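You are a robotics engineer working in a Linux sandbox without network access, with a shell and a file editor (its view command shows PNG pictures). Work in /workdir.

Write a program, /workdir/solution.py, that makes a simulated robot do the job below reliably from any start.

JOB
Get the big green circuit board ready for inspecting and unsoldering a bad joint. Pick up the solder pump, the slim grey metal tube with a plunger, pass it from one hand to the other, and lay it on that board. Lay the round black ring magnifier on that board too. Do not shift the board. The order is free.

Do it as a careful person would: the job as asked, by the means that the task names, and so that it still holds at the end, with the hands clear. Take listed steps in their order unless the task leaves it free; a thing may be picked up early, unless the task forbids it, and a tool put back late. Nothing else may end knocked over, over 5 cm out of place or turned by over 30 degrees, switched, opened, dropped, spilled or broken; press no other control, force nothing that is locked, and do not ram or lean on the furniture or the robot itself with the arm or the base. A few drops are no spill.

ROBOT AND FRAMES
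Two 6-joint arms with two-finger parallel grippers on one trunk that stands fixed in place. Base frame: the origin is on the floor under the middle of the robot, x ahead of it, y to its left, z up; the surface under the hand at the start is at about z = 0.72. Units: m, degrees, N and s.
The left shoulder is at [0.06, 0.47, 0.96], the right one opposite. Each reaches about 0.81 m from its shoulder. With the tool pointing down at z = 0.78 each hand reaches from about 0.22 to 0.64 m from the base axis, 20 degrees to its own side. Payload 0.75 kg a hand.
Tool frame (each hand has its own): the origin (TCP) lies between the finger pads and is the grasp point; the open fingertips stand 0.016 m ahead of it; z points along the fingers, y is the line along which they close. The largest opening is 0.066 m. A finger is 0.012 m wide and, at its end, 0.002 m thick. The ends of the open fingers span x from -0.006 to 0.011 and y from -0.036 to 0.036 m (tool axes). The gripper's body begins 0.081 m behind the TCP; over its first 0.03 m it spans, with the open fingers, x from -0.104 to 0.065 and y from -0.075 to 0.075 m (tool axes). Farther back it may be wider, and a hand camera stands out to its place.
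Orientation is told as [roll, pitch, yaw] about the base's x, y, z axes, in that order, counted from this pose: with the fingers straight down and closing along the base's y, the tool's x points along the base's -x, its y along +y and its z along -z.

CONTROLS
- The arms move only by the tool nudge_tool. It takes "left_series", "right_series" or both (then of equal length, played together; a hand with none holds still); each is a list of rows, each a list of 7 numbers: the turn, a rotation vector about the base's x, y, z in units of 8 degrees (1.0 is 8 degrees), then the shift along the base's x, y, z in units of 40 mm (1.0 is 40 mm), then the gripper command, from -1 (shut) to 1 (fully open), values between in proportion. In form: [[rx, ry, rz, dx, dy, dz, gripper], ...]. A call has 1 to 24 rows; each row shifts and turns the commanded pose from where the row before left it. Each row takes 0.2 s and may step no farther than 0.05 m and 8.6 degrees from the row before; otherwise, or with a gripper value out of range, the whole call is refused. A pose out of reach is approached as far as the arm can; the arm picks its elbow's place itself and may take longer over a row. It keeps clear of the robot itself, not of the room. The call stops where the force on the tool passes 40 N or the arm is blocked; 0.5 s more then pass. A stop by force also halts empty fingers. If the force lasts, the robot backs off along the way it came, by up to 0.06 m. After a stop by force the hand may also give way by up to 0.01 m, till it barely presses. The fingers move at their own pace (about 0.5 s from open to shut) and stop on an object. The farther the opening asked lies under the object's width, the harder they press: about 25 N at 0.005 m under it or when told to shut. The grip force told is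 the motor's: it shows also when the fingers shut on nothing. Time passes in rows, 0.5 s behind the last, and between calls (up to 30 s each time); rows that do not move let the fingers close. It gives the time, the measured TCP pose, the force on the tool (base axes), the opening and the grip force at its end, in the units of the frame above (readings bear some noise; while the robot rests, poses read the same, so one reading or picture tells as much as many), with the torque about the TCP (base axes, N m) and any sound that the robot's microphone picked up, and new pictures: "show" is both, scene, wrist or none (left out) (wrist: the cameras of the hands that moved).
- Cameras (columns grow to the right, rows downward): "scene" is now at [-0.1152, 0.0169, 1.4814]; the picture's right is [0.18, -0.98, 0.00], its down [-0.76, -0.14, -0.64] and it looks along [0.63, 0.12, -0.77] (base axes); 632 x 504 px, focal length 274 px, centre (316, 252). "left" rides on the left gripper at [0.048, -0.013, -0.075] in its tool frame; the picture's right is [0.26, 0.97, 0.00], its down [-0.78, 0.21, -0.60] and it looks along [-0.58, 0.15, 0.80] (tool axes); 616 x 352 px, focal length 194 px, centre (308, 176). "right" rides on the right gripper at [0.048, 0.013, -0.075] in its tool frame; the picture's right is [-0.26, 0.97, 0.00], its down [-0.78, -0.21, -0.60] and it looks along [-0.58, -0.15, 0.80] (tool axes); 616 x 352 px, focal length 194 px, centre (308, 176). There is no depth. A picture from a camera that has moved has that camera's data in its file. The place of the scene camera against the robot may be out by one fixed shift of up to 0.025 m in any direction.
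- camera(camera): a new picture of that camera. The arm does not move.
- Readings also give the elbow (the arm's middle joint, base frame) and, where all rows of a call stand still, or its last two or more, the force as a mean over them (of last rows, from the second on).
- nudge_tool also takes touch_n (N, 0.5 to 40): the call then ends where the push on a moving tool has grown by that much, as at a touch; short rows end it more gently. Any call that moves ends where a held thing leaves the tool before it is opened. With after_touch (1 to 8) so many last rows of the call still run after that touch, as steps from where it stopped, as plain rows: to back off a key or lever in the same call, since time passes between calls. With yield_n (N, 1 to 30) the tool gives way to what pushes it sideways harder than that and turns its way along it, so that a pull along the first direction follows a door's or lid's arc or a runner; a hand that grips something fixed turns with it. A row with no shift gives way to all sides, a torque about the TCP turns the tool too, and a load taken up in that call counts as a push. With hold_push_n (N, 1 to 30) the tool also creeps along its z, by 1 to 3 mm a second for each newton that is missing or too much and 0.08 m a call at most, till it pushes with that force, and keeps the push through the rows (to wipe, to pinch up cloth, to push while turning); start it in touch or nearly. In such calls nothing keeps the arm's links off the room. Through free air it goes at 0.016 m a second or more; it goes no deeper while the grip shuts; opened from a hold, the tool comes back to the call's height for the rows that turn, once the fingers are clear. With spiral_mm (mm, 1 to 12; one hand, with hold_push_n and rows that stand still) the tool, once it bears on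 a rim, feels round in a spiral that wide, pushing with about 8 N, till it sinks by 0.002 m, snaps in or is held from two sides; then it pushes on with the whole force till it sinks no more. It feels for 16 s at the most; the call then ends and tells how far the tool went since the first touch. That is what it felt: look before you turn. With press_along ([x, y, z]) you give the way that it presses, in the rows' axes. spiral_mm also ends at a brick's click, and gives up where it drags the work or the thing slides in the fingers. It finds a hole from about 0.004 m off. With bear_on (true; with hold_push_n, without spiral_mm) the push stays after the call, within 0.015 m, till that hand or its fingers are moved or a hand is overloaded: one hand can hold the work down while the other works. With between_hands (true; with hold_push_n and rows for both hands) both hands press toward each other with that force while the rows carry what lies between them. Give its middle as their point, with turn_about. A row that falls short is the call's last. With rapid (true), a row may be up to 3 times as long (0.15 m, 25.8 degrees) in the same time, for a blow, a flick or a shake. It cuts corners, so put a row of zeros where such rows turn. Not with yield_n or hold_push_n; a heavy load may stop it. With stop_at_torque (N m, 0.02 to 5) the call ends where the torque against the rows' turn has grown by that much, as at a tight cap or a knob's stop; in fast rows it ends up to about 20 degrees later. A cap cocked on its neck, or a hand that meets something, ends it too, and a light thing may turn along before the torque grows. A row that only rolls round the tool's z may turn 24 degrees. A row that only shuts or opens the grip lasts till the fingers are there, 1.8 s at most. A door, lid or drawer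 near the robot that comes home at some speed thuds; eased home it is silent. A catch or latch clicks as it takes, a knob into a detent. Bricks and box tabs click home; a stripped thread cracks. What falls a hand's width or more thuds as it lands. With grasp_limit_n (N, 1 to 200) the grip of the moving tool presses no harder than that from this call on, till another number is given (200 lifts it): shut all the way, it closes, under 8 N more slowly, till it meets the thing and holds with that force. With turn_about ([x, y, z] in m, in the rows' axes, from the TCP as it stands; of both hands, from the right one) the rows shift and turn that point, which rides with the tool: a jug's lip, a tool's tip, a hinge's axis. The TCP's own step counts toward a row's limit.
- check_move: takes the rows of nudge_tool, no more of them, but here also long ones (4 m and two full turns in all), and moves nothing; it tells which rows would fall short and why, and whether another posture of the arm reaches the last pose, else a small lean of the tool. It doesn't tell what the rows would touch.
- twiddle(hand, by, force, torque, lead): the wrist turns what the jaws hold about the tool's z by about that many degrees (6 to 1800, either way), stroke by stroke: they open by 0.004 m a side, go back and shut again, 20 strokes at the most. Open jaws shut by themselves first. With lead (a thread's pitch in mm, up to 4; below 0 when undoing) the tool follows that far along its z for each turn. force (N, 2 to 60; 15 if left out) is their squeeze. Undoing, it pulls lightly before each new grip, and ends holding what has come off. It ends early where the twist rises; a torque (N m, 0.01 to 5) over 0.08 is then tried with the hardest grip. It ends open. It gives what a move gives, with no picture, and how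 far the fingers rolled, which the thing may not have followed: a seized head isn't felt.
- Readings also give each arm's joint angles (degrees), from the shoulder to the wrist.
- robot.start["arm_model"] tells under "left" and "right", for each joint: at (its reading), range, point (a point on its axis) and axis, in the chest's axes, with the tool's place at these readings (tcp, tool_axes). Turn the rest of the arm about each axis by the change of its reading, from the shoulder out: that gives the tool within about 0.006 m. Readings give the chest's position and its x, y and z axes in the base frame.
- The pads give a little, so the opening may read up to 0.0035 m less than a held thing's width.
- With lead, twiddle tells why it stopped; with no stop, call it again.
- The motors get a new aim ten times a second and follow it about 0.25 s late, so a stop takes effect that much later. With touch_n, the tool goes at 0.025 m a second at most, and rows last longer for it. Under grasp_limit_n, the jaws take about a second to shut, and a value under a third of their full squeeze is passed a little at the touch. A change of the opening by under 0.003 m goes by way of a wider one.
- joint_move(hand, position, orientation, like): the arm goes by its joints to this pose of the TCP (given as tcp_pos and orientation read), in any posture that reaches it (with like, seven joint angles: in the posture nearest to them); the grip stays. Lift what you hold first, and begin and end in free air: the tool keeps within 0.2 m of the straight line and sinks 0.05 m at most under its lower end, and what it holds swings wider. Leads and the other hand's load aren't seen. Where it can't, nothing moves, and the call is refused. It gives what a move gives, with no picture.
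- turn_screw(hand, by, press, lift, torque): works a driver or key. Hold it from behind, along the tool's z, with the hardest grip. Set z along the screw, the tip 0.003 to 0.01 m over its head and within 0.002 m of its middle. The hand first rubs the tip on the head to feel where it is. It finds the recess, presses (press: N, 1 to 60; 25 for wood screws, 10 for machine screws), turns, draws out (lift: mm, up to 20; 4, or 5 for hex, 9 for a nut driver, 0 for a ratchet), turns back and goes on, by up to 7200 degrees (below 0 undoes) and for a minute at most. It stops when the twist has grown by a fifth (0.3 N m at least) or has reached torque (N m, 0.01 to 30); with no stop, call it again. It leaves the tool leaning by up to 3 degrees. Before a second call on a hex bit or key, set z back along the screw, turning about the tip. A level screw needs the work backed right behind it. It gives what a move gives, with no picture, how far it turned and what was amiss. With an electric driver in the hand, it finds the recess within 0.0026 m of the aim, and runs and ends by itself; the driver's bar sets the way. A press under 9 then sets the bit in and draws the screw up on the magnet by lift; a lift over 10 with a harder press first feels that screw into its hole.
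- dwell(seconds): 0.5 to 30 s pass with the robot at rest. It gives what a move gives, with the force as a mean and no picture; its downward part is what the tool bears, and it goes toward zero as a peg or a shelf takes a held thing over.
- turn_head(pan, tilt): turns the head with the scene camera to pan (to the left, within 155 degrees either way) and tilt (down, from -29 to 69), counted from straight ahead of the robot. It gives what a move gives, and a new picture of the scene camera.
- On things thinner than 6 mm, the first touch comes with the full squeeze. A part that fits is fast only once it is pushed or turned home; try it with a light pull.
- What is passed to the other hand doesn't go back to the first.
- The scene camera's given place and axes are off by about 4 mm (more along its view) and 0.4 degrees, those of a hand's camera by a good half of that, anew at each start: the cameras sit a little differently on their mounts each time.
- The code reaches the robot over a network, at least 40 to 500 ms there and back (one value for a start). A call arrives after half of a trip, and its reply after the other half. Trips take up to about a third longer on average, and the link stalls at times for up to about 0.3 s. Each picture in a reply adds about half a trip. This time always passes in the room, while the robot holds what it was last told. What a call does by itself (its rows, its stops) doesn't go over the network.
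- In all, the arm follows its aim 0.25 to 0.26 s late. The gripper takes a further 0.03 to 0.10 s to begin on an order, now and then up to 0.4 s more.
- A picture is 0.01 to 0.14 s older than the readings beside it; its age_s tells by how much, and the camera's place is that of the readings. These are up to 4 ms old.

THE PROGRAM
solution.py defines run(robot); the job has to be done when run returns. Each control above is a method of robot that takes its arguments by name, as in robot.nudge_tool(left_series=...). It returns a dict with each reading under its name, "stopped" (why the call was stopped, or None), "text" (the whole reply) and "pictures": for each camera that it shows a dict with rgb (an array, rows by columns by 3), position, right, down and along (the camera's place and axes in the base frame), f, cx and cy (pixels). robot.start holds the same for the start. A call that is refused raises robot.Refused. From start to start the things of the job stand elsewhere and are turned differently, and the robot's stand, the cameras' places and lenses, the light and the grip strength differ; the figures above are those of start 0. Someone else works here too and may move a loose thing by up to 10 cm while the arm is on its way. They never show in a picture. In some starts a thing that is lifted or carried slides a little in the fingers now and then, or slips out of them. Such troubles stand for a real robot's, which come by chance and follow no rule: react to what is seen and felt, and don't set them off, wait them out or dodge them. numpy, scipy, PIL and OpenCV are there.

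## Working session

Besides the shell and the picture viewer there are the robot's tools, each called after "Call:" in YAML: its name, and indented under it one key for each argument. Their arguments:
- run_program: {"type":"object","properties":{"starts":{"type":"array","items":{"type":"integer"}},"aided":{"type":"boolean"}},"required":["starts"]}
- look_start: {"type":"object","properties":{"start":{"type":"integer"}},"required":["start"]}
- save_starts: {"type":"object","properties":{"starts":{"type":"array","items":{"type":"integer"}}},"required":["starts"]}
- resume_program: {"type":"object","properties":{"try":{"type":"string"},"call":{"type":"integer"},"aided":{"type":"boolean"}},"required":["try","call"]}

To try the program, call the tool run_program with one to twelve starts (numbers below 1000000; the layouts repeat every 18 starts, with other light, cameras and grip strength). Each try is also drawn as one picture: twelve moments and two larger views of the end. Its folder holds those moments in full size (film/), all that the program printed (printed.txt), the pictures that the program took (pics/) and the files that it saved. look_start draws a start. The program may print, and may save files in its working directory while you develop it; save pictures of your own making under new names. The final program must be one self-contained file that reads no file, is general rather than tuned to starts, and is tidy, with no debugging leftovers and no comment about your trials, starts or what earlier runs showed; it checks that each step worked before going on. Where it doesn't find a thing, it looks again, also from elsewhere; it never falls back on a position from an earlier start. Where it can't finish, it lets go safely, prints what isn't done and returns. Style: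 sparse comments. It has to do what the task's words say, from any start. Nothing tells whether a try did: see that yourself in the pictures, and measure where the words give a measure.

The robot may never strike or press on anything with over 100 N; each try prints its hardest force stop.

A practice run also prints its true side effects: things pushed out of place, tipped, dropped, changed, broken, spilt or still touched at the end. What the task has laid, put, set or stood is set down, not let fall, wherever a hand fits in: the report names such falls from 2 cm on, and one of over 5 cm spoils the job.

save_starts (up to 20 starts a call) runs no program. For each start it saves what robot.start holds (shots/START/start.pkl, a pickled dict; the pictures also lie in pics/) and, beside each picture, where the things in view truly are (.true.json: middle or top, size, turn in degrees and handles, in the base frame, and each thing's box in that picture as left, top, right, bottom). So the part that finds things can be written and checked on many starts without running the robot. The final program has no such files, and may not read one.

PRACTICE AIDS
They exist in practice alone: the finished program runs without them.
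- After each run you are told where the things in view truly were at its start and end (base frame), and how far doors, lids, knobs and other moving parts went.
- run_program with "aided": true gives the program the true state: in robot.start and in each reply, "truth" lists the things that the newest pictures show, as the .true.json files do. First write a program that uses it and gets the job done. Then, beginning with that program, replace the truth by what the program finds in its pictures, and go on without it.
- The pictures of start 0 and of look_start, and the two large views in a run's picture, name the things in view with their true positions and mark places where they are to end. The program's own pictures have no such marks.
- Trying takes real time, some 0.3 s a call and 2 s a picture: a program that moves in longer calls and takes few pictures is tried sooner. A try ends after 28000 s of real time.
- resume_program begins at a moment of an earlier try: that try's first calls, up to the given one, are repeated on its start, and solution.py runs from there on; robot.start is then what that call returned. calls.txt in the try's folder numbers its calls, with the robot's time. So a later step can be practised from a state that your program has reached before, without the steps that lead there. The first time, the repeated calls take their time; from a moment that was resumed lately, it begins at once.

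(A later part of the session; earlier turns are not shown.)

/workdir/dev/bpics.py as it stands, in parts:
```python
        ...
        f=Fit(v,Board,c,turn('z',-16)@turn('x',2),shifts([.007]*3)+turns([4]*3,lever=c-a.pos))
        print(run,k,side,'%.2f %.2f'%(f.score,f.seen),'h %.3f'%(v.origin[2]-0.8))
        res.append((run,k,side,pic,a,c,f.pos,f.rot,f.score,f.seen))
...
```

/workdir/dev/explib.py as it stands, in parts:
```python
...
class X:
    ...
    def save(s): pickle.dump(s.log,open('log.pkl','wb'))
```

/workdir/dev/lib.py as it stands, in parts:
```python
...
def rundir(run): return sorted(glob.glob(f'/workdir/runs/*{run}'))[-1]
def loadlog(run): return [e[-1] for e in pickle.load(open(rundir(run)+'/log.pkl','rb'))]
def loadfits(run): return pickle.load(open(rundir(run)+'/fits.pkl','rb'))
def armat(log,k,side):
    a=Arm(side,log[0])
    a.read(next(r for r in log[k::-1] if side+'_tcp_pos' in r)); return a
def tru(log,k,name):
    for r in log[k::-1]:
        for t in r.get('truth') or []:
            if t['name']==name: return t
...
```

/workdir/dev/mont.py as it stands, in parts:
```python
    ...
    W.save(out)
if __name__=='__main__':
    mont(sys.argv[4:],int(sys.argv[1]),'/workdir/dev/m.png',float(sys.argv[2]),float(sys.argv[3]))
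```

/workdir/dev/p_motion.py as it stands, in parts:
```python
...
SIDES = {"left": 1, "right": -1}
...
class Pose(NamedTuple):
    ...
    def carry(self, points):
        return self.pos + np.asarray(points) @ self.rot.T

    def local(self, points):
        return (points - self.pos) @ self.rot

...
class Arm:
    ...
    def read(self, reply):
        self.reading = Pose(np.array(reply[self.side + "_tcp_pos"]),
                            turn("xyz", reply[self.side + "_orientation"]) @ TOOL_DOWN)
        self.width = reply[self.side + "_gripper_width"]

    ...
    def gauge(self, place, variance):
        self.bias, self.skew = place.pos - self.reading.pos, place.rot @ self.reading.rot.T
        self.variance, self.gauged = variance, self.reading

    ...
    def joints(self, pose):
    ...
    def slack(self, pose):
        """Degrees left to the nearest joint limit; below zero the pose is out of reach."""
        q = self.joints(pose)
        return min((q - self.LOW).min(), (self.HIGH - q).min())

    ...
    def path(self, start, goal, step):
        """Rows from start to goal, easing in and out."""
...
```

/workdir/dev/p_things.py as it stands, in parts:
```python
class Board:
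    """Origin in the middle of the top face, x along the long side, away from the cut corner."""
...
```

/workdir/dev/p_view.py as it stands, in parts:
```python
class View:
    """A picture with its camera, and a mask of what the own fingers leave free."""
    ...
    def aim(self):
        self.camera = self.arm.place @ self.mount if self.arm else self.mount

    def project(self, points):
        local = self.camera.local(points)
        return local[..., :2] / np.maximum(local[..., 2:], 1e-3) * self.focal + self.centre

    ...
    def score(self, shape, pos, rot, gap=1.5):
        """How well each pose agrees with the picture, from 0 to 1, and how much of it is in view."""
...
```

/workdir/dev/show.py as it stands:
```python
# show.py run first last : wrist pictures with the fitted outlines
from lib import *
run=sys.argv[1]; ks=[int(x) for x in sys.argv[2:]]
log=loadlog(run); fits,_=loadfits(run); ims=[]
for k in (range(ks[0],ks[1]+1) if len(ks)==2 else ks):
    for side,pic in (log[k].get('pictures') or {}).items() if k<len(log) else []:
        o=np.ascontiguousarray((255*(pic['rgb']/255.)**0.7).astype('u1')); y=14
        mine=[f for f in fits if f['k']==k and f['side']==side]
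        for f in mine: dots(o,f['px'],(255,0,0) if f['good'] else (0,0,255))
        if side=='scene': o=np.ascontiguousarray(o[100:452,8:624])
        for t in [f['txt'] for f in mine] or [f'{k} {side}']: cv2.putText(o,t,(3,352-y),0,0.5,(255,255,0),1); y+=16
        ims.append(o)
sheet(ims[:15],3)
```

```bash
cd /workdir/dev; cat > tt.py <<'E'
# tt.py run k0 k1 : readings and truth per call
from lib import *
run=sys.argv[1]; k0,k1=map(int,sys.argv[2:4]); raw=pickle.load(open(rundir(run)+'/log.pkl','rb')); log=[e[-1] for e in raw]
for k in range(k0,min(k1+1,len(log))):
    r=log[k]; t='%d'%k
    for s in SIDES:
        if s+'_series' in raw[k][1] and s+'_tcp_pos' in r: t+=' %s %s %s w%.1f g%.0f F%s'%(s[0],np.round(np.array(r[s+'_tcp_pos'])*1000).astype(int),np.round(r[s+'_orientation']).astype(int),r[s+'_gripper_width']*1000,r[s+'_finger_force'],np.round(r[s+'_ft_force']).astype(int))
    for x in r.get('truth') or []:
        if x['name'] in ('solder pump','ring magnifier','green circuit board'): t+=' | %s %s y%.0f t%s'%(x['name'].split()[-1][:4],np.round(np.array(x['centre'])*1000).astype(int),x['yaw'],x.get('tilt'))
    ex={a:b for a,b in r.items() if not any(w in a for w in ('left','right','clock','pictures','text','truth','chest','head')) and b}
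    print(t,ex or '')
E
python tt.py start39 6 22; python tt.py start37 7 31; python show.py start39 7 11 14 15 17 21 24 26 28 34 36 42
```

```text
6 r [ 470 -385  780] [  0   2 -72] w36.0 g0 F[3 0 5] | pump [ 457 -361  730] y112 t0 | boar [503 -67 785] y-106 t3 | magn [385 158 728] y-149 t0 
7 r [ 468 -386  752] [  0   2 -72] w36.0 g0 F[2 1 5] | pump [ 457 -361  730] y112 t0 | boar [503 -67 785] y-106 t3 | magn [385 158 728] y-149 t0 
8 r [ 467 -387  739] [  0   2 -72] w36.0 g0 F[-1 -1  6] | pump [ 457 -361  730] y112 t0 | boar [503 -67 785] y-106 t3 | magn [385 158 728] y-149 t0 
9 r [ 467 -387  738] [  0   2 -71] w18.0 g29 F[-6 -2  6] | pump [ 456 -361  730] y112 t0 | boar [503 -67 785] y-106 t3 | magn [385 158 728] y-149 t0 
10 r [ 467 -386  775] [  0   2 -71] w0.0 g23 F[-2 -1 -8] | pump [ 457 -361  730] y113 t0 | boar [503 -67 785] y-106 t3 | magn [385 158 728] y-149 t0 
11 | pump [ 457 -361  730] y113 t0 | boar [503 -67 785] y-106 t3 | magn [385 158 728] y-149 t0 
12 r [ 468 -386  776] [  0   2 -71] w36.1 g0 F[-2  0 -8] | pump [ 457 -361  730] y113 t0 | boar [503 -67 785] y-106 t3 | magn [385 158 728] y-149 t0 
13 r [ 476 -385  839] [  1   2 -71] w36.1 g0 F[ -1  -1 -10] | pump [ 457 -361  730] y113 t0 | boar [503 -67 785] y-106 t3 | magn [385 158 728] y-149 t0 
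14 r [ 462 -388  860] [2 2 8] w65.8 g0 F[-2  0 -8] | pump [ 457 -361  730] y113 t0 | boar [503 -67 785] y-106 t3 | magn [385 158 728] y-149 t0 
15 r [ 458 -360  828] [  1  -3 111] w35.9 g0 F[4 0 5] | pump [ 457 -361  730] y113 t0 | boar [503 -67 785] y-106 t3 | magn [385 158 728] y-149 t0 
16 r [ 454 -359  781] [ -1   0 110] w35.9 g0 F[2 0 4] | pump [ 457 -361  730] y113 t0 | boar [503 -67 785] y-106 t3 | magn [385 158 728] y-149 t0 
17 r [ 451 -356  755] [ -2   0 109] w35.9 g0 F[5 1 5] | pump [ 457 -361  730] y113 t0 | boar [503 -67 785] y-106 t3 | magn [385 158 728] y-149 t0 
18 r [ 448 -357  737] [ -1   0 109] w35.9 g0 F[-10  -3   7] | pump [ 457 -361  730] y113 t0 | boar [503 -67 785] y-106 t3 | magn [385 158 728] y-149 t0 
19 r [ 449 -357  737] [ -1   0 109] w18.2 g29 F[-9 -3  5] | pump [ 451 -363  730] y114 t0 | boar [503 -67 785] y-106 t3 | magn [385 158 728] y-149 t0 
20 r [ 451 -355  775] [ -1   0 109] w17.6 g29 F[  0   1 -10] | pump [ 454 -362  768] y114 t0 | boar [503 -67 785] y-106 t3 | magn [385 158 728] y-149 t0 
21 | pump [ 454 -362  769] y114 t0 | boar [503 -67 785] y-106 t3 | magn [385 158 728] y-149 t0 
22 r [ 445 -355  866] [  2  -1 109] w17.6 g30 F[-1  1 -9] | pump [ 448 -362  858] y113 t3 | boar [503 -67 785] y-106 t3 | magn [385 158 728] y-149 t0 
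7 r [ 427 -205  757] [ 25   8 -34] w36.1 g0 F[-11  -6   7] | pump [ 406 -175  730] y145 t0 | boar [453 -67 785] y-106 t3 | magn [431 282 728] y-118 t0 
8 r [ 429 -200  746] [ 25   8 -34] w37.2 g2 F[-20 -13  15] | pump [ 406 -175  730] y145 t0 | boar [453 -67 785] y-106 t3 | magn [431 282 728] y-118 t0 
9 r [ 429 -200  746] [ 25   8 -34] w38.2 g4 F[-21 -16  25] | pump [ 406 -175  730] y145 t0 | boar [453 -67 785] y-106 t3 | magn [431 282 728] y-118 t0 
10 r [ 431 -198  744] [ 25   8 -34] w19.1 g22 F[-10  -8  10] | pump [ 406 -174  730] y145 t0 | boar [453 -67 785] y-106 t3 | magn [431 282 728] y-118 t0 
11 r [ 431 -199  745] [ 25   8 -34] w19.1 g21 F[  0   1 -10] | pump [ 407 -175  732] y145 t1 | boar [453 -67 785] y-106 t3 | magn [431 282 728] y-118 t0 
12 r [ 445 -221  754] [ 25   8 -34] w19.1 g21 F[  6   4 -12] | pump [ 421 -197  740] y144 t0 | boar [453 -67 785] y-106 t3 | magn [431 282 728] y-118 t0 
13 r [ 446 -222  793] [ 25   8 -34] w19.1 g21 F[  2   1 -11] | pump [ 422 -198  779] y144 t1 | boar [453 -67 785] y-106 t3 | magn [431 282 728] y-118 t0 
14 | pump [ 422 -198  780] y144 t1 | boar [453 -67 785] y-106 t3 | magn [431 282 728] y-118 t0 
15 r [ 441 -226  882] [ 24   8 -35] w19.1 g22 F[ -1  -1 -11] | pump [ 418 -203  868] y143 t2 | boar [453 -67 785] y-106 t3 | magn [431 282 728] y-118 t0 
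16 r [415 -52 874] [67  4 -7] w19.1 g21 F[-1  0  5] | pump [379 -30 864] y169 t41 | boar [453 -67 785] y-106 t3 | magn [431 282 728] y-118 t0 
17 l [366  87 960] [-50  -5  -2] w49.7 g0 F[-8 10  1] | pump [379 -30 863] y169 t41 | boar [453 -67 785] y-106 t3 | magn [431 282 728] y-118 t0 
18 l [369  45 925] [-50  -6  -3] w49.7 g0 F[-9  9  3] | pump [378 -30 862] y169 t41 | boar [453 -67 785] y-106 t3 | magn [431 282 728] y-118 t0 
19 l [380   8 902] [-50  -4  -2] w49.7 g0 F[-8  9  3] | pump [378 -30 862] y169 t41 | boar [453 -67 785] y-106 t3 | magn [431 282 728] y-118 t0 
20 l [381  -9 889] [-50  -6  -3] w49.7 g0 F[-10  10   4] | pump [378 -30 862] y169 t41 | boar [453 -67 785] y-106 t3 | magn [431 282 728] y-118 t0 
21 l [380 -13 882] [-50  -7  -5] w49.7 g0 F[-10  11   3] | pump [378 -30 862] y169 t41 | boar [453 -67 785] y-106 t3 | magn [431 282 728] y-118 t0 
22 l [380 -14 882] [-50  -7  -5] w0.0 g15 F[-7 11  3] | pump [378 -34 860] y175 t41 | boar [453 -67 785] y-106 t3 | magn [431 282 728] y-118 t0 
23 l [380 -13 882] [-49  -7  -5] w36.0 g0 F[-1  1  0] | pump [377 -34 860] y175 t41 | boar [453 -67 785] y-106 t3 | magn [431 282 728] y-118 t0 
24 l [380  19 922] [-50  -7  -5] w36.0 g0 F[ 10 -11  -6] | pump [377 -34 860] y175 t41 | boar [453 -67 785] y-106 t3 | magn [431 282 728] y-118 t0 
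25 r [412 -52 918] [67  5 -6] w19.2 g21 F[ -1  -2 -11] | pump [376 -33 908] y175 t41 | boar [453 -67 785] y-106 t3 | magn [431 282 728] y-118 t0 
26 | pump [376 -33 908] y175 t41 | boar [453 -67 785] y-106 t3 | magn [431 282 728] y-118 t0 
27 r [417 -62 879] [ 66  -3 -22] w19.4 g21 F[6 3 0] | pump [386 -34 868] y159 t36 | boar [453 -67 785] y-106 t3 | magn [431 282 728] y-118 t0 
28 l [389  76 946] [-51  -7 -11] w50.2 g0 F[ 12 -10  -4] | pump [385 -34 867] y159 t35 | boar [453 -67 785] y-106 t3 | magn [431 282 728] y-118 t0 
29 l [385  42 937] [-52 -10 -12] w50.2 g0 F[-8  8  2] | pump [385 -34 867] y159 t35 | boar [453 -67 785] y-106 t3 | magn [431 282 728] y-118 t0 
30 l [374   4 899] [-52 -10 -13] w50.2 g0 F[-9 11  3] | pump [384 -35 866] y159 t35 | boar [453 -67 785] y-106 t3 | magn [431 282 728] y-118 t0 
31 l [372 -12 882] [-52 -10 -13] w50.2 g0 F[-9 11  3] | pump [384 -35 866] y159 t35 | boar [453 -67 785] y-106 t3 | magn [431 282 728] y-118 t0 
```

View /workdir/dev/m.png

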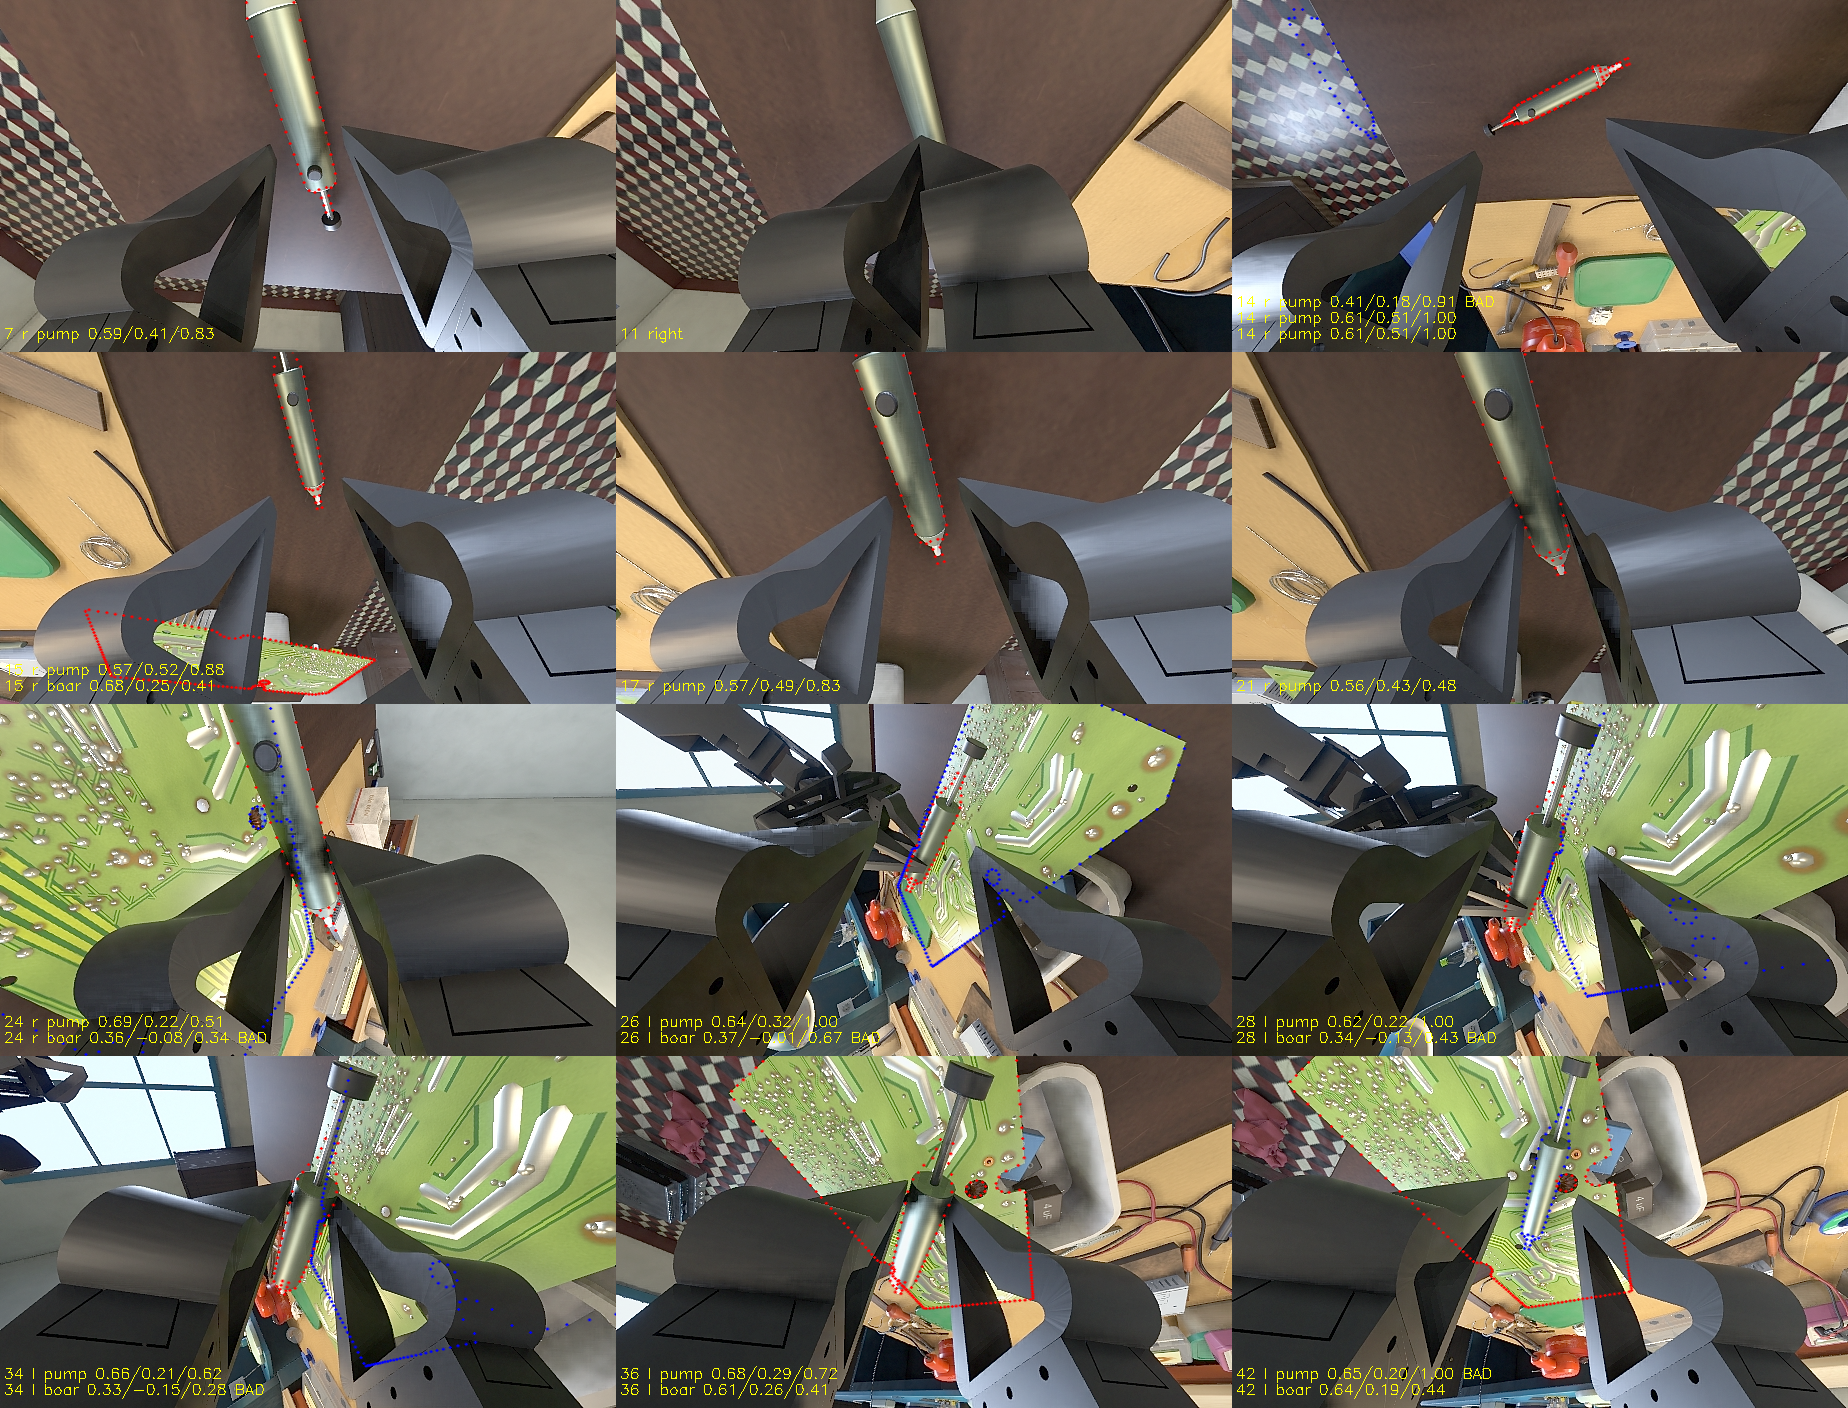

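```bash
cd /workdir/runs; f(){ grep -v " s pump\| s magn\|plan " 009_start$1/printed.txt | sed 's/ sd \[.*//' | cut -c1-100; }; echo == 42; f 42 | awk '/magn/{exit} {print}' | grep -v "^[0-9]* l boar" | head -52; echo == 40; f 40 | awk '/magn/{p=1} p{print}' | head -24; cd ../dev; python tt.py start40 36 50 | cut -c1-220;  python tt.py start40 64 68 | cut -c1-250
```

```text
== 42
board [np.float64(0.8), np.float64(0.65), np.float64(0.39), np.float64(0.46)]
2 r boar 0.81/0.32/0.77 bias [-19.2  13.3   4.3] skew [-1.1  0.2  3.8]
4 r boar 0.72/0.16/0.45 bias [-18.7   8.    0.2] skew [-1.8  0.7  3.4]
4 r pump 0.55/0.47/1.00 at [ 407. -252.  730.] yaw -12 d [-0.8  0.5  0.4]
4 r pump 0.55/0.30/0.78 BAD at [ 489. -129.  809.] yaw 16 d [-1.8 -0.3 -0.5]
4 r pump 0.47/0.26/1.00 BAD at [580. -95. 730.] yaw -31 d [-0.3 -1.  -0.4]
5 r pump 0.77/0.57/0.78 at [ 395. -251.  731.] yaw -12 d [-12.6   0.4   1.1]
6 r pump 0.76/0.52/0.83 at [ 394. -251.  729.] yaw -12 d [-0.6  0.3 -1. ]
7 r pump 0.73/0.49/0.88 at [ 394. -251.  728.] yaw -13 d [ 0.4  0.5 -1.9]
  grip miss [-0.9 -0.   4.1]
Trying again: stopped in row 1 (right hand): the force on the tool passed its limit at 40 N (the rea
12 r boar 0.72/0.15/0.45 bias [-18.2   7.8  -0.6] skew [-1.6  0.6  3.5]
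12 r pump 0.78/0.64/1.00 at [ 393. -249.  730.] yaw -12 d [-1.8  2.   0.1]
12 r pump 0.52/0.40/1.00 at [ 435. -257.  730.] yaw 168 d [-0.9  0.1  0. ]
12 r pump 0.56/0.34/1.00 BAD at [576. -93. 731.] yaw -30 d [ 2.8 -1.4  0.6]
13 r pump 0.78/0.60/0.90 at [ 395. -251.  729.] yaw -12 d [ 2.1 -2.4 -1.3]
14 r pump 0.76/0.53/0.88 at [ 395. -251.  728.] yaw -12 d [ 0.1  0.  -2.1]
15 r pump 0.73/0.46/0.83 at [ 395. -251.  728.] yaw -12 d [-0.2  0.3 -2. ]
  grip miss [ 0.7 -0.7  3.2]
  grip miss [ 1.1 -1.2  2.9]
20 r pump 0.70/0.49/0.51 hold [27.4  1.7  9.5] pitch 0.6 w 18.1
22 r boar 0.69/0.19/0.33 bias [-20.3   8.8   3.9] skew [-0.1 -2.3  2.8]
22 r pump 0.70/0.25/0.51 hold [28.7  1.7  8.8] pitch 1.7 w 18.1
24 l pump 0.69/0.44/1.00 at [373. -65. 878.] yaw -21 d [-0.2  2.5 -2.8]
25 l pump 0.66/0.30/1.00 at [373. -66. 878.] yaw -22 d [ 0.5 -1.  -0.3]
26 l pump 0.67/0.29/1.00 at [373. -67. 877.] yaw -22 d [-0.  -0.6 -1.1]
  take miss [ 1.  -0.7  0.3]
32 l pump 0.68/0.33/0.55 hold [-20.2  -0.7  11.6] pitch 13.6 w 19.1
33 l pump 0.69/0.31/0.55 hold [-17.5  -0.6  11.5] pitch 12.8 w 19.1
34 l pump 0.60/0.16/0.55 hold [-17.   -0.6  11.5] pitch 12.5 w 19.1
  gap 6.8
35 l pump 0.55/0.17/0.58 hold [-18.1  -1.1  12.1] pitch 13.4 w 19.1
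  gap 7.7
36 l pump 0.56/0.20/0.58 hold [-17.6  -1.1  12.1] pitch 13.4 w 19.1
  gap 8.0
37 l pump 0.56/0.16/0.58 hold [-17.7  -1.2  12.3] pitch 13.0 w 19.1
  gap 7.5
38 l pump 0.55/0.21/0.56 hold [-17.8  -1.3  12.3] pitch 12.8 w 18.8
  gap 7.7
39 l pump 0.61/0.31/0.58 hold [-17.8  -1.1  12.3] pitch 12.6 w 18.8
  gap 4.1
40 l pump 0.60/0.29/0.55 hold [-17.1  -0.3  12.1] pitch 12.9 w 18.8
  gap 4.2
41 l pump 0.60/0.28/0.55 hold [-16.9  -0.4  12.3] pitch 12.8 w 18.8
  gap 4.2
42 l pump 0.60/0.30/0.58 hold [-16.7  -0.3  11.8] pitch 12.7 w 18.8
Trying again: the solder pump does not come down
44 l pump 0.64/0.20/0.55 hold [-17.1  -0.5  11.6] pitch 13.0 w 18.8
45 l pump 0.66/0.25/0.55 hold [-18.1  -0.7  12.2] pitch 12.9 w 18.8
46 l pump 0.66/0.23/0.55 hold [-17.6  -0.5  12.1] pitch 12.8 w 18.8
  gap 29.2
47 l pump 0.67/0.21/0.55 hold [-17.4  -0.   11.7] pitch 13.4 w 18.8
== 40
41 l magn 0.86/0.80/1.00 at [533. 177. 732.] yaw 0 d [-0.1 -0.1  3.8]
41 l magn 0.65/0.18/0.58 BAD at [606.  50. 737.] yaw 1 d [ 9.  -3.2  8.7]
41 l magn 0.18/-0.05/0.52 BAD at [716. 374. 733.] yaw 1 d [-0.8  4.7  5.1]
42 l boar 0.16/-0.30/0.66 BAD bias [-9.2 23.2  5.4] skew [-2.3  3.7 -1.2]
42 l magn 0.74/0.69/1.00 at [528. 180. 727.] yaw 150 d [-5.5  3.2 -1.2]
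43 l boar 0.21/-0.32/0.66 BAD bias [-9.2 23.2  5.4] skew [-2.3  3.7 -1.2]
43 l magn 0.72/0.59/1.00 at [530. 178. 728.] yaw 150 d [ 1.9 -1.9 -0.1]
44 l boar 0.38/-0.03/0.66 BAD bias [-9.2 23.2  5.4] skew [-2.3  3.7 -1.2]
44 l magn 0.69/0.47/0.98 at [531. 177. 727.] yaw 150 d [ 1.6 -1.1 -0.7]
  grip miss [-0.6 -0.8  1.1]
48 l boar 0.07/-0.36/0.48 BAD bias [-9.2 23.2  5.4] skew [-2.3  3.7 -1.2]
48 l magn 0.84/0.50/0.88 hold [ 1.4 -1.5 11.7] pitch 22.6 w 52.4
Trying again: stopped in row 6 (left hand): the held thing left the tool; the commanded pose is now 
52 l magn 0.84/0.77/1.00 at [539. 179. 733.] yaw 0 d [-2.8 -0.5  4.9]
52 l magn 0.63/0.19/0.56 BAD at [606.  53. 733.] yaw 0 d [ 4.2 -2.7  4.7]
52 l magn 0.36/0.15/0.45 BAD at [720. 378. 727.] yaw -0 d [ 2.1 -2.4 -1. ]
53 l boar 0.14/-0.35/0.60 BAD bias [-9.2 23.2  5.4] skew [-2.3  3.7 -1.2]
53 l magn 0.75/0.64/1.00 at [532. 179. 727.] yaw 153 d [-6.4 -0.4 -1. ]
54 l boar 0.15/-0.37/0.58 BAD bias [-9.2 23.2  5.4] skew [-2.3  3.7 -1.2]
54 l magn 0.69/0.55/1.00 at [534. 177. 728.] yaw 153 d [ 1.1 -1.6 -0.4]
55 l boar 0.47/-0.08/0.66 bias [-11.5  21.9  20. ] skew [ 0.4  0.5 -3. ]
55 l magn 0.57/0.34/1.00 BAD at [535. 161. 729.] yaw 152 d [  1.2 -16.5   1.1]
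Trying again: the ring magnifier is no longer where it was
57 l magn 0.81/0.75/1.00 at [544. 178. 741.] yaw 1 d [-2.   4.9 12.9]
36 l [433   3 820] [  7 -11 -52] w20.4 g21 F[ 10 -13   1] | pump [450 -13 814] y129 t117 | boar [503 -67 784] y-106 t2 | magn [548 157 728] y-5 t0 
37 l [433   3 820] [  7 -11 -52] w34.7 g0 F[ 6 -7  0] | pump [449 -14 813] y130 t120 | boar [503 -67 785] y-106 t2 | magn [548 157 728] y-5 t0 
38 l [434   1 882] [  7 -11 -52] w34.7 g0 F[ 0  0 -9] | pump [449 -14 814] y130 t120 | boar [503 -67 785] y-106 t3 | magn [548 157 728] y-5 t0 
39 l [ 372  337 1013] [-28  -2  -8] w65.9 g0 F[14 -4  0] | pump [449 -14 814] y130 t120 | boar [503 -67 785] y-106 t3 | magn [548 157 728] y-5 t0 
40 | pump [449 -14 814] y130 t120 | boar [503 -67 785] y-106 t3 | magn [548 157 728] y-5 t0 
41 l [531 159 863] [  3 -10 -31] w65.9 g0 F[-18  14   0] | pump [449 -14 814] y130 t120 | boar [503 -67 785] y-106 t3 | magn [548 157 728] y-5 t0 
42 l [540 187 823] [  3 -19 -90] w65.9 g0 F[-4  2  5] | pump [449 -14 814] y130 t120 | boar [503 -67 785] y-106 t3 | magn [548 157 728] y-5 t0 
43 l [538 175 769] [  4 -19 -90] w65.9 g0 F[0 0 5] | pump [449 -14 814] y130 t120 | boar [503 -67 785] y-106 t3 | magn [548 157 728] y-5 t0 
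44 l [535 165 745] [  3 -18 -90] w65.9 g0 F[-14   9   6] | pump [449 -14 814] y130 t120 | boar [503 -67 785] y-106 t3 | magn [548 157 728] y-5 t0 
45 l [541 157 734] [  4 -19 -90] w65.9 g0 F[-14   9   9] | pump [449 -14 814] y130 t120 | boar [503 -67 785] y-106 t3 | magn [548 157 728] y-5 t0 
46 l [542 155 734] [  4 -19 -90] w52.4 g21 F[-8  5  6] | pump [449 -14 814] y130 t120 | boar [503 -67 785] y-106 t3 | magn [547 156 728] y-5 t0 
47 l [542 155 769] [  3 -19 -90] w52.4 g21 F[ 0  1 -9] | pump [449 -14 814] y130 t120 | boar [503 -67 785] y-106 t3 | magn [547 155 763] y-5 t0 
48 | pump [449 -14 814] y130 t120 | boar [503 -67 785] y-106 t3 | magn [547 155 763] y-5 t1 
49 l [539 157 888] [  0 -18 -89] w0.4 g16 F[ 9 -5  2] | pump [449 -14 814] y130 t120 | boar [503 -67 785] y-106 t3 | magn [552 157 728] y-4 t0 {'stopped': 'stopped in row 6 (left hand): the held thing left the tool; the 
50 l [538 157 887] [ -1 -18 -89] w35.6 g0 F[ 6 -4  1] | pump [449 -14 814] y130 t120 | boar [503 -67 785] y-106 t3 | magn [552 157 728] y-4 t0 
64 l [558 162 784] [  0 -24 -90] w66.1 g0 F[-21   8   3] | pump [449 -14 814] y130 t120 | boar [503 -67 785] y-106 t3 | magn [552 157 728] y-4 t0 
65 l [551 158 738] [  1 -22 -90] w66.1 g0 F[ 3 -1  5] | pump [449 -14 814] y130 t120 | boar [503 -67 785] y-106 t3 | magn [552 157 728] y-4 t0 
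66 l [553 155 732] [  1 -21 -90] w65.2 g0 F[ 8 -3  0] | pump [449 -14 814] y130 t120 | boar [503 -67 785] y-106 t3 | magn [552 157 728] y-4 t0 {'stopped': 'stopped in row 6 (left hand): the force on the tool passed its limit at 40 N (the readings are
67 l [558 168 785] [  1 -22 -91] w66.2 g0 F[ 21 -10  -8] | pump [449 -14 814] y130 t120 | boar [503 -67 785] y-106 t3 | magn [554 157 728] y-5 t0 {'stops so far': '1, the hardest at 40 N'}
68 l [ 379  334 1004] [-29   0  -7] w66.2 g0 F[15 -3 -1] | pump [449 -14 814] y130 t120 | boar [503 -67 785] y-106 t3 | magn [554 157 728] y-5 t0 {'stops so far': '1, the hardest at 40 N'}
```

```bash
cd /workdir/dev; cat > ortho.py <<'E'
from lib import *
S=0.00025
U,V=np.meshgrid(np.arange(-0.18,0.18,S),np.arange(0.095,-0.095,-S)); G=np.dstack([U,V,0*U])
out=[]
for run in sorted(glob.glob('/workdir/runs/00[89]_*')):
    name=os.path.basename(run); log=loadlog(name); fits,board=loadfits(name); board=Pose(*board); last=None
    for f in fits:
        if f['shape']!=Board.NAME or f['score']<0.6: continue
        k,side=f['k'],f['side']; pic=(log[k].get('pictures') or log[1]['pictures']).get(side) or log[1]['pictures'][side]
        arm=armat(log,k,side); arm.gauge(Pose(*f['place']),arm.variance); view=View(pic,arm)
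        seen=view.score(Board,board.pos[None],board.rot[None])[1][0]; loc=board.local(view.camera.pos)
        if seen<0.42 or loc[2]<0.06 or loc[2]>0.25 or last is not None and np.linalg.norm(loc-last)<0.02: continue
        last=loc
        P=board.carry(G); px=view.project(P).astype('f4')
        im=cv2.remap(pic['rgb'],px,None,cv2.INTER_CUBIC); m=cv2.remap(view.image[...,3],px,None,cv2.INTER_LINEAR)>0.99
        d=np.linalg.norm(G-loc,axis=-1); cosv=view.camera.local(P)[...,2]/d
        res=loc[2]/d**3/np.maximum(cosv,0.2)**3
        out.append((name,k,side,f['score'],seen,im,m,res.astype('f4'),loc)); print(name,k,side,'%.2f %.2f'%(f['score'],seen),np.round(loc*1000),end='; ')
pickle.dump(out,open('/tmp/ortho.pkl','wb'))
num=0;den=0
for o in out:
    w=(o[6]*np.minimum(o[7],150)**2)[...,None]; num=num+w*o[5]; den=den+w
im=(num/(den+1e-9)).astype('u1')
for x in range(-160,180,20):
    cv2.line(im,(int((x+180)*4),0),(int((x+180)*4),8),(255,0,0)); cv2.putText(im,str(x),(int((x+180)*4)-10,20),0,0.4,(255,0,0),1)
for y in range(-80,90,20):
    cv2.line(im,(0,(95-y)*4),(8,(95-y)*4),(255,0,0)); cv2.putText(im,str(y),(10,(95-y)*4+4),0,0.4,(255,0,0),1)
Image.fromarray(im).save('m.png')
E
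time python ortho.py
```

```text
008_start36 47 left 0.68 0.62 [-196.   -5.  127.]; 008_start36 50 left 0.63 0.60 [-145.   82.  182.]; 008_start36 55 right 0.67 0.61 [ -29. -110.  189.]; 008_start36 61 left 0.62 0.60 [-147.   82.  181.]; 008_start36 65 left 0.64 0.60 [-149.   77.  202.]; 008_start36 69 left 0.60 0.72 [-158.   93.  192.]; 008_start36 94 left 0.60 0.48 [-194.   20.  101.]; 008_start36 97 left 0.75 0.46 [-195.   22.   78.]; 009_start37 4 right 0.70 0.48 [ -21. -161.  148.]; 009_start37 56 left 0.66 0.44 [-122.   79.  139.]; 009_start37 70 left 0.65 0.58 [-191.   26.  125.]; 009_start37 71 left 0.76 0.52 [-213.   26.   70.]; 009_start37 73 left 0.61 0.64 [-212.   26.  142.]; 009_start38 44 left 0.63 0.52 [-194.   20.  124.]; 009_start38 45 left 0.61 0.50 [-195.   17.  101.]; 009_start38 50 left 0.63 0.58 [-193.   16.  131.]; 009_start39 42 left 0.64 0.44 [-131.   71.  137.]; 009_start39 45 left 0.62 0.59 [-213.  205.  135.]; 009_start39 54 left 0.62 0.57 [-191.   21.  129.]; 009_start39 55 left 0.66 0.52 [-188.   27.  105.]; 009_start39 57 left 0.70 0.44 [-187.   27.   85.]; 009_start39 60 left 0.66 0.61 [-185.   28.  135.]; 009_start40 38 left 0.64 0.44 [-142.   80.  145.]; 009_start41 52 left 0.63 0.46 [-190.   22.   80.]; 009_start42 4 right 0.72 0.45 [ -37. -180.  151.]; 009_start42 52 left 0.66 0.45 [-124.   81.  139.]; 009_start42 64 left 0.63 0.53 [-182.   39.  129.]; 009_start42 65 left 0.65 0.48 [-183.   35.   96.]; 009_start42 70 left 0.70 0.60 [-181.   32.  128.]; 
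real	0m4.629s
user	0m4.293s
sys	0m0.828s
```

View /workdir/dev/m.png

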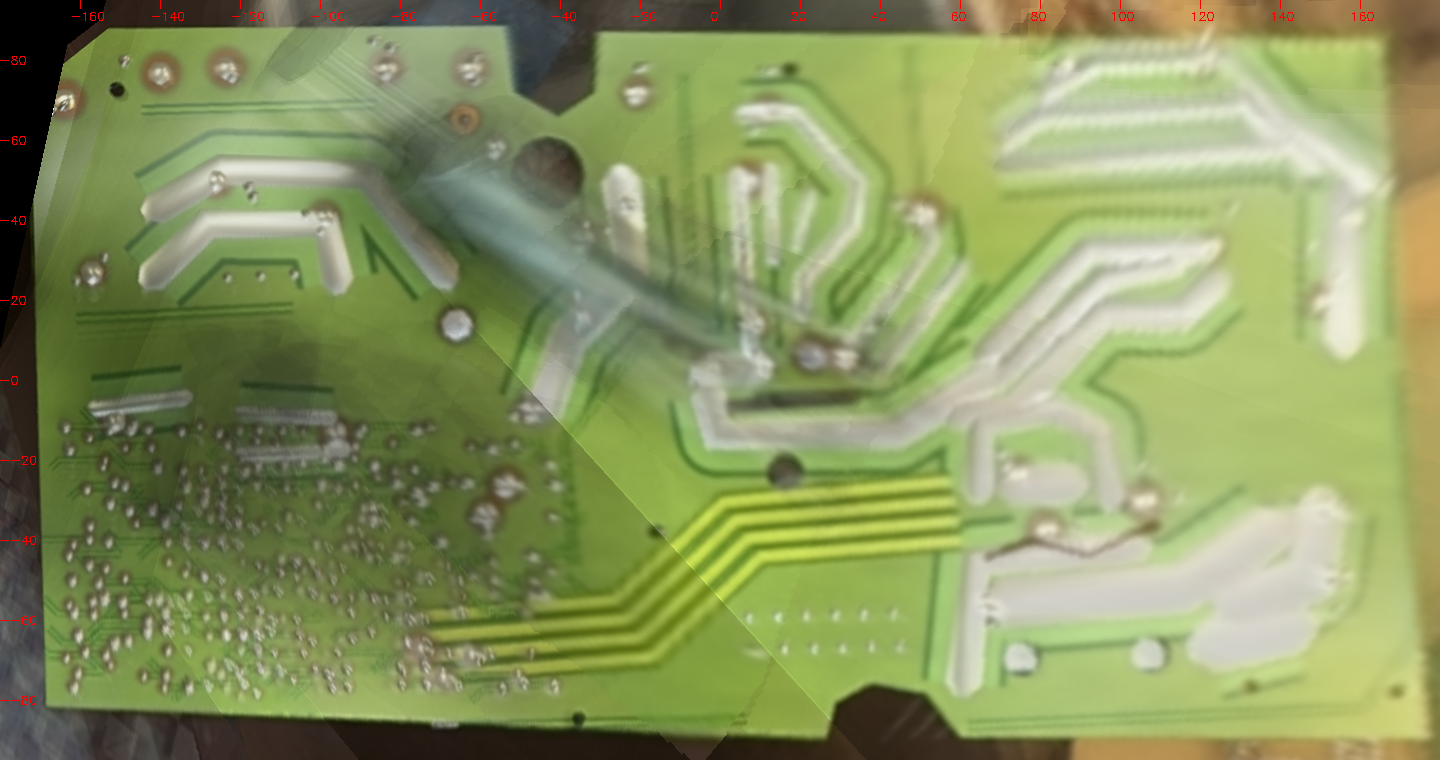

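```bash
cd /workdir/dev; python - <<'E'
from lib import *
for run,ks in (('start37',range(38,48)),('start37',range(51,57)),('start42',range(33,43)),('start38',range(26,32)),('start36',range(36,44)),('start42',range(7,11))):
    raw=pickle.load(open(rundir(run)+'/log.pkl','rb')); log=[e[-1] for e in raw]; print(run)
    for k in ks:
        r=log[k]; t=tru(log,k,'solder pump'); b=tru(log,k,'green circuit board'); s='left' if k>20 else 'right'
        rows=np.array(raw[k][1].get(s+'_series',np.zeros((1,7))))
        print(k,'cmd',np.round(rows[:,3:6].sum(0)*40,1),len(rows),'read',np.round(np.array(r[s+'_tcp_pos'])*1000,1),'F',np.round(r[s+'_ft_force']).astype(int),'pump',np.round(np.array(t['centre'])*1000).astype(int),t['foot_top_z'],'b',np.round(np.array(b['centre'])*1000).astype(int), np.round(r[s+'_joint angles'],1)[[1,3,5]])
E
```

```text
start37
38 cmd [25.4 27.1 -5. ] 14 read [396.8   4.2 870.1] F [-14  19   0] pump [407 -12 858] [0.846, 0.869] b [453 -67 785] [44.5 57.8 69.3]
39 cmd [ -8.6   0.7 -19.9] 3 read [387.2   7.2 830.7] F [ 13 -19   0] pump [398 -10 820] [0.807, 0.832] b [453 -67 785] [42.6 70.  55.1]
40 cmd [-0.  0. -4.] 2 read [387.    6.7 829.7] F [ 12 -16   0] pump [398 -10 819] [0.806, 0.832] b [453 -67 785] [42.5 70.3 54.5]
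41 cmd [ 0.  0. -4.] 2 read [386.9   6.5 828.7] F [  8 -12   0] pump [398 -10 818] [0.805, 0.831] b [453 -67 785] [42.5 70.7 53.9]
42 cmd [ 0.   0.  -3.7] 2 read [387.2   5.6 828.4] F [  9 -13   0] pump [398 -11 818] [0.804, 0.831] b [453 -67 785] [42.4 70.8 53.4]
43 cmd [ 0.   0.  -3.7] 2 read [387.9   4.8 828.5] F [  6 -10   0] pump [399 -12 818] [0.804, 0.832] b [453 -67 785] [42.4 70.9 53. ]
44 cmd [ 0.   0.  -3.6] 2 read [388.1   4.6 827.7] F [ 7 -9  1] pump [399 -13 817] [0.803, 0.831] b [453 -67 785] [42.4 71.1 52.5]
45 cmd [ 0.  0. -3.] 2 read [388.3   4.1 827. ] F [ 6 -8  2] pump [399 -13 817] [0.802, 0.831] b [453 -67 785] [42.4 71.3 52.1]
46 cmd [ 0.   0.  -2.1] 2 read [388.5   3.7 826.6] F [ 4 -7  4] pump [399 -13 816] [0.802, 0.831] b [453 -67 785] [42.4 71.4 51.8]
47 cmd [ 0.   0.  -1.8] 2 read [388.6   3.4 826.5] F [ 2 -3  4] pump [400 -14 816] [0.802, 0.83] b [453 -67 785] [42.4 71.5 51.6]
start37
51 cmd [  4.2  -4.4 -18.9] 3 read [395.9   1.2 848.5] F [-13  19  -1] pump [406 -15 836] [0.824, 0.848] b [453 -67 785] [46.1 59.1 66.1]
52 cmd [  0.   -0.  -14.8] 4 read [396.6  -0.2 837. ] F [ 4 -4  4] pump [407 -16 825] [0.813, 0.836] b [453 -67 785] [47.  59.9 64.2]
53 cmd [ 0.   0.  -7.5] 3 read [397.   -1.  829.8] F [ 3 -3  5] pump [407 -17 817] [0.806, 0.829] b [453 -67 785] [47.6 60.  63.3]
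54 cmd [ 0.   0.  -3.3] 2 read [396.7  -0.8 825.9] F [ 3 -3  4] pump [407 -17 814] [0.802, 0.825] b [453 -67 785] [47.8 60.5 62.6]
55 cmd [0. 0. 0.] 2 read [396.7  -0.8 825.2] F [ 5 -8  1] pump [407 -17 813] [0.801, 0.825] b [453 -67 785] [47.9 60.5 62.5]
56 cmd [ 2.5 -3.6 80.4] 8 read [397.7  -2.1 878.3] F [ 0  1 -9] pump [407 -17 813] [0.801, 0.825] b [453 -67 785] [45.7 54.1 72. ]
start42
33 cmd [ 15.8  20.5 -13.8] 14 read [396.1 -47.8 861.4] F [  8 -12   4] pump [407 -57 856] [0.841, 0.87] b [ 453 -117  785] [54.8 40.4 73.6]
34 cmd [ -6.2  -4.4 -17.3] 3 read [387.  -48.3 822.7] F [ 17 -28   0] pump [398 -58 817] [0.804, 0.831] b [ 453 -117  785] [53.3 51.2 62.2]
35 cmd [ 0.   0.  -3.8] 2 read [387.3 -49.1 822.6] F [ 16 -26   0] pump [398 -59 817] [0.804, 0.831] b [ 453 -117  784] [53.2 51.4 61.7]
36 cmd [ 0.  0. -4.] 2 read [387.7 -50.2 822.5] F [ 14 -24   1] pump [398 -60 817] [0.803, 0.831] b [ 453 -117  784] [53.1 51.6 61.2]
37 cmd [-0.  0. -4.] 2 read [387.7 -50.4 822.1] F [ 15 -22   1] pump [399 -60 817] [0.803, 0.831] b [ 453 -117  784] [53.  52.  60.7]
38 cmd [ 0.  0. -4.] 2 read [388.  -51.2 822.4] F [  7 -10   1] pump [399 -61 817] [0.803, 0.832] b [ 453 -117  784] [53.  52.  60.3]
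39 cmd [-0.  0. -4.] 2 read [388.6 -52.6 821.7] F [ 12 -20   4] pump [399 -62 817] [0.802, 0.832] b [ 453 -118  784] [52.9 52.3 59.5]
40 cmd [-0.   0.  -1.1] 2 read [388.6 -52.7 821.5] F [ 13 -22   4] pump [399 -63 817] [0.802, 0.832] b [ 454 -118  784] [52.8 52.7 59. ]
41 cmd [ 0.  -0.  -1.2] 2 read [388.6 -52.8 821.6] F [ 13 -21   4] pump [399 -63 817] [0.802, 0.832] b [ 454 -118  784] [52.7 52.8 58.9]
42 cmd [ 0.   0.  -1.2] 2 read [388.6 -53.  821.5] F [ 11 -18   5] pump [399 -63 817] [0.802, 0.832] b [ 454 -118  784] [52.7 52.9 58.8]
start38
26 cmd [  1.9  -3.6 -18.9] 3 read [441.7  44.7 848.3] F [-14  16   1] pump [453  37 839] [0.822, 0.856] b [503 -17 785] [44.1 63.1 63.3]
27 cmd [  0.    0.  -12.5] 4 read [444.4  41.8 839.7] F [2 0 4] pump [456  34 831] [0.815, 0.847] b [503 -17 785] [45.1 63.  61.6]
28 cmd [  0.   0. -10.] 3 read [444.2  41.6 830.9] F [ 4 -2  6] pump [456  34 822] [0.806, 0.838] b [503 -17 785] [45.7 63.7 60.2]
29 cmd [-0.   0.  -4.3] 2 read [444.5  41.5 825.9] F [ 3 -3  6] pump [456  34 817] [0.801, 0.833] b [503 -17 785] [46.2 63.8 59.6]
30 cmd [0. 0. 0.] 2 read [443.8  41.9 825.7] F [-1 -1  0] pump [455  34 814] [0.798, 0.829] b [503 -17 785] [46.2 63.9 59.8]
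31 cmd [ 2.9 -3.4 80.3] 8 read [443.8  41.9 874.8] F [ 1  0 -9] pump [455  34 814] [0.798, 0.829] b [503 -17 785] [43.4 59.1 68. ]
start36
36 cmd [  4.8  -5.9 -19. ] 3 read [496.5  44.3 843.4] F [ 11 -10   1] pump [512  34 833] [0.819, 0.847] b [553 -17 785] [50.9 51.7 64. ]
37 cmd [  0.   -0.  -10.6] 3 read [496.2  44.1 835.6] F [ 11 -10   3] pump [512  34 825] [0.811, 0.84] b [553 -17 785] [51.  53.2 62. ]
38 cmd [ 0.  -0.  -4.9] 2 read [496.1  43.5 834.1] F [-3  4  2] pump [512  33 824] [0.81, 0.839] b [553 -17 785] [51.  53.5 61.4]
39 cmd [ 0.  0. -4.] 2 read [497.2  42.4 834.4] F [ 4 -5  3] pump [513  32 824] [0.809, 0.839] b [553 -17 785] [51.  53.5 61. ]
40 cmd [ 0. -0. -4.] 2 read [497.4  42.2 831.2] F [ 2 -2  5] pump [513  32 821] [0.806, 0.837] b [553 -17 785] [51.3 53.5 60.6]
41 cmd [ 0.  -0.  -1.4] 2 read [497.5  42.  830.6] F [1 0 4] pump [513  32 821] [0.806, 0.836] b [553 -17 785] [51.4 53.6 60.5]
42 cmd [0. 0. 0.] 2 read [496.9  42.3 828.7] F [-12  12   1] pump [516  35 813] [0.801, 0.824] b [553 -17 785] [51.5 53.6 60.5]
43 cmd [ 3.  -3.1 81.5] 8 read [499.1  41.2 882.4] F [-2  2 -8] pump [516  35 813] [0.801, 0.824] b [553 -17 785] [49.5 47.  69.4]
start42
7 cmd [  0.6   6.6 -25.3] 4 read [ 433.  -272.3  750.6] F [-8 -3  6] pump [ 410 -261  730] [0.72, 0.74] b [ 453 -117  785] [ 32.1 110.3  31.3]
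8 cmd [  5.    6.2 -14. ] 3 read [ 437.  -266.7  740.6] F [-18 -11  20] pump [ 410 -261  730] [0.72, 0.74] b [ 453 -117  785] [ 34.  109.5  29.3]
9 cmd [ 1.   0.6 -4. ] 1 read [ 437.8 -265.7  740.9] F [ 3  0 -2] pump [ 410 -261  730] [0.72, 0.74] b [ 453 -117  785] [ 34.1 109.2  29.5]
10 cmd [ 4.5 -7.4 63.9] 7 read [ 440.8 -273.4  795.4] F [13  6 -8] pump [ 410 -261  730] [0.72, 0.74] b [ 453 -117  785] [ 25.8 110.2  35.5]
```

```bash
cd /workdir/dev; cat > lagdata.py <<'E'
from lib import *
def lagdata(pattern):
  D=[]
  for run in sorted(glob.glob('/workdir/runs/'+pattern)):
    raw=pickle.load(open(run+'/log.pkl','rb')); s0=raw[0][2]
    for side in SIDES:
        arm=Arm(side,s0); qprev=arm.joints(arm.reading); cprev=qprev
        for k,(n,kw,r) in enumerate(raw):
            if side+'_series' not in kw: continue
            cs=[cprev]
            for row in kw[side+'_series']:
                arm.aim=Pose(arm.aim.pos+np.array(row[3:6])*0.04,Rot.from_rotvec(np.radians(np.array(row[:3])*8)).as_matrix()@arm.aim.rot); cs.append(arm.joints(arm.aim))
            arm.read(r); q=arm.joints(arm.reading)
            bad=bool(r['stopped'] or [x for x in r if 'out of reach' in x])
            if bad: arm.aim=arm.reading
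            cprev=arm.joints(arm.aim)
            D.append(dict(run=run[-7:],side=side,k=k,cs=np.array(cs),q=q,q0=qprev,bad=bad,F=np.array(r[side+'_ft_force']),J=np.array(r[side+'_joint angles'])[[0,1,3,4,5,6]],pos=arm.reading.pos,w=arm.width,g=r[side+'_finger_force']))
            qprev=q
  return D
if __name__=='__main__':
    D=lagdata('00[89]_*'); pickle.dump(D,open('/tmp/lag.pkl','wb'))
    import matplotlib; matplotlib.use('Agg'); import matplotlib.pyplot as plt
    fig,ax=plt.subplots(2,6,figsize=(19,8))
    runs=sorted({d['run'] for d in D})
    for i,side in enumerate(SIDES):
      for j in range(6):
        for run in runs:
            E=[d for d in D if d['run']==run and d['side']==side and not d['bad']]
            x=[np.arcsinh(d['q'][j]-d['q0'][j]) for d in E]; y=[d['cs'][-1][j]-d['q'][j] for d in E]
            ax[i,j].plot(x,y,'.',ms=5)
        ax[i,j].set_title(f'{side} j{j}'); ax[i,j].set_ylim(-2.5,2.5); ax[i,j].grid()
    plt.tight_layout(); plt.savefig('m.png',dpi=95)
E
python lagdata.py
```

```text
Traceback (most recent call last):
  File "/workdir/dev/lagdata.py", line 22, in <module>
    import matplotlib; matplotlib.use('Agg'); import matplotlib.pyplot as plt
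    ^^^^^^^^^^^^^^^^^
ModuleNotFoundError: No module named 'matplotlib'
```

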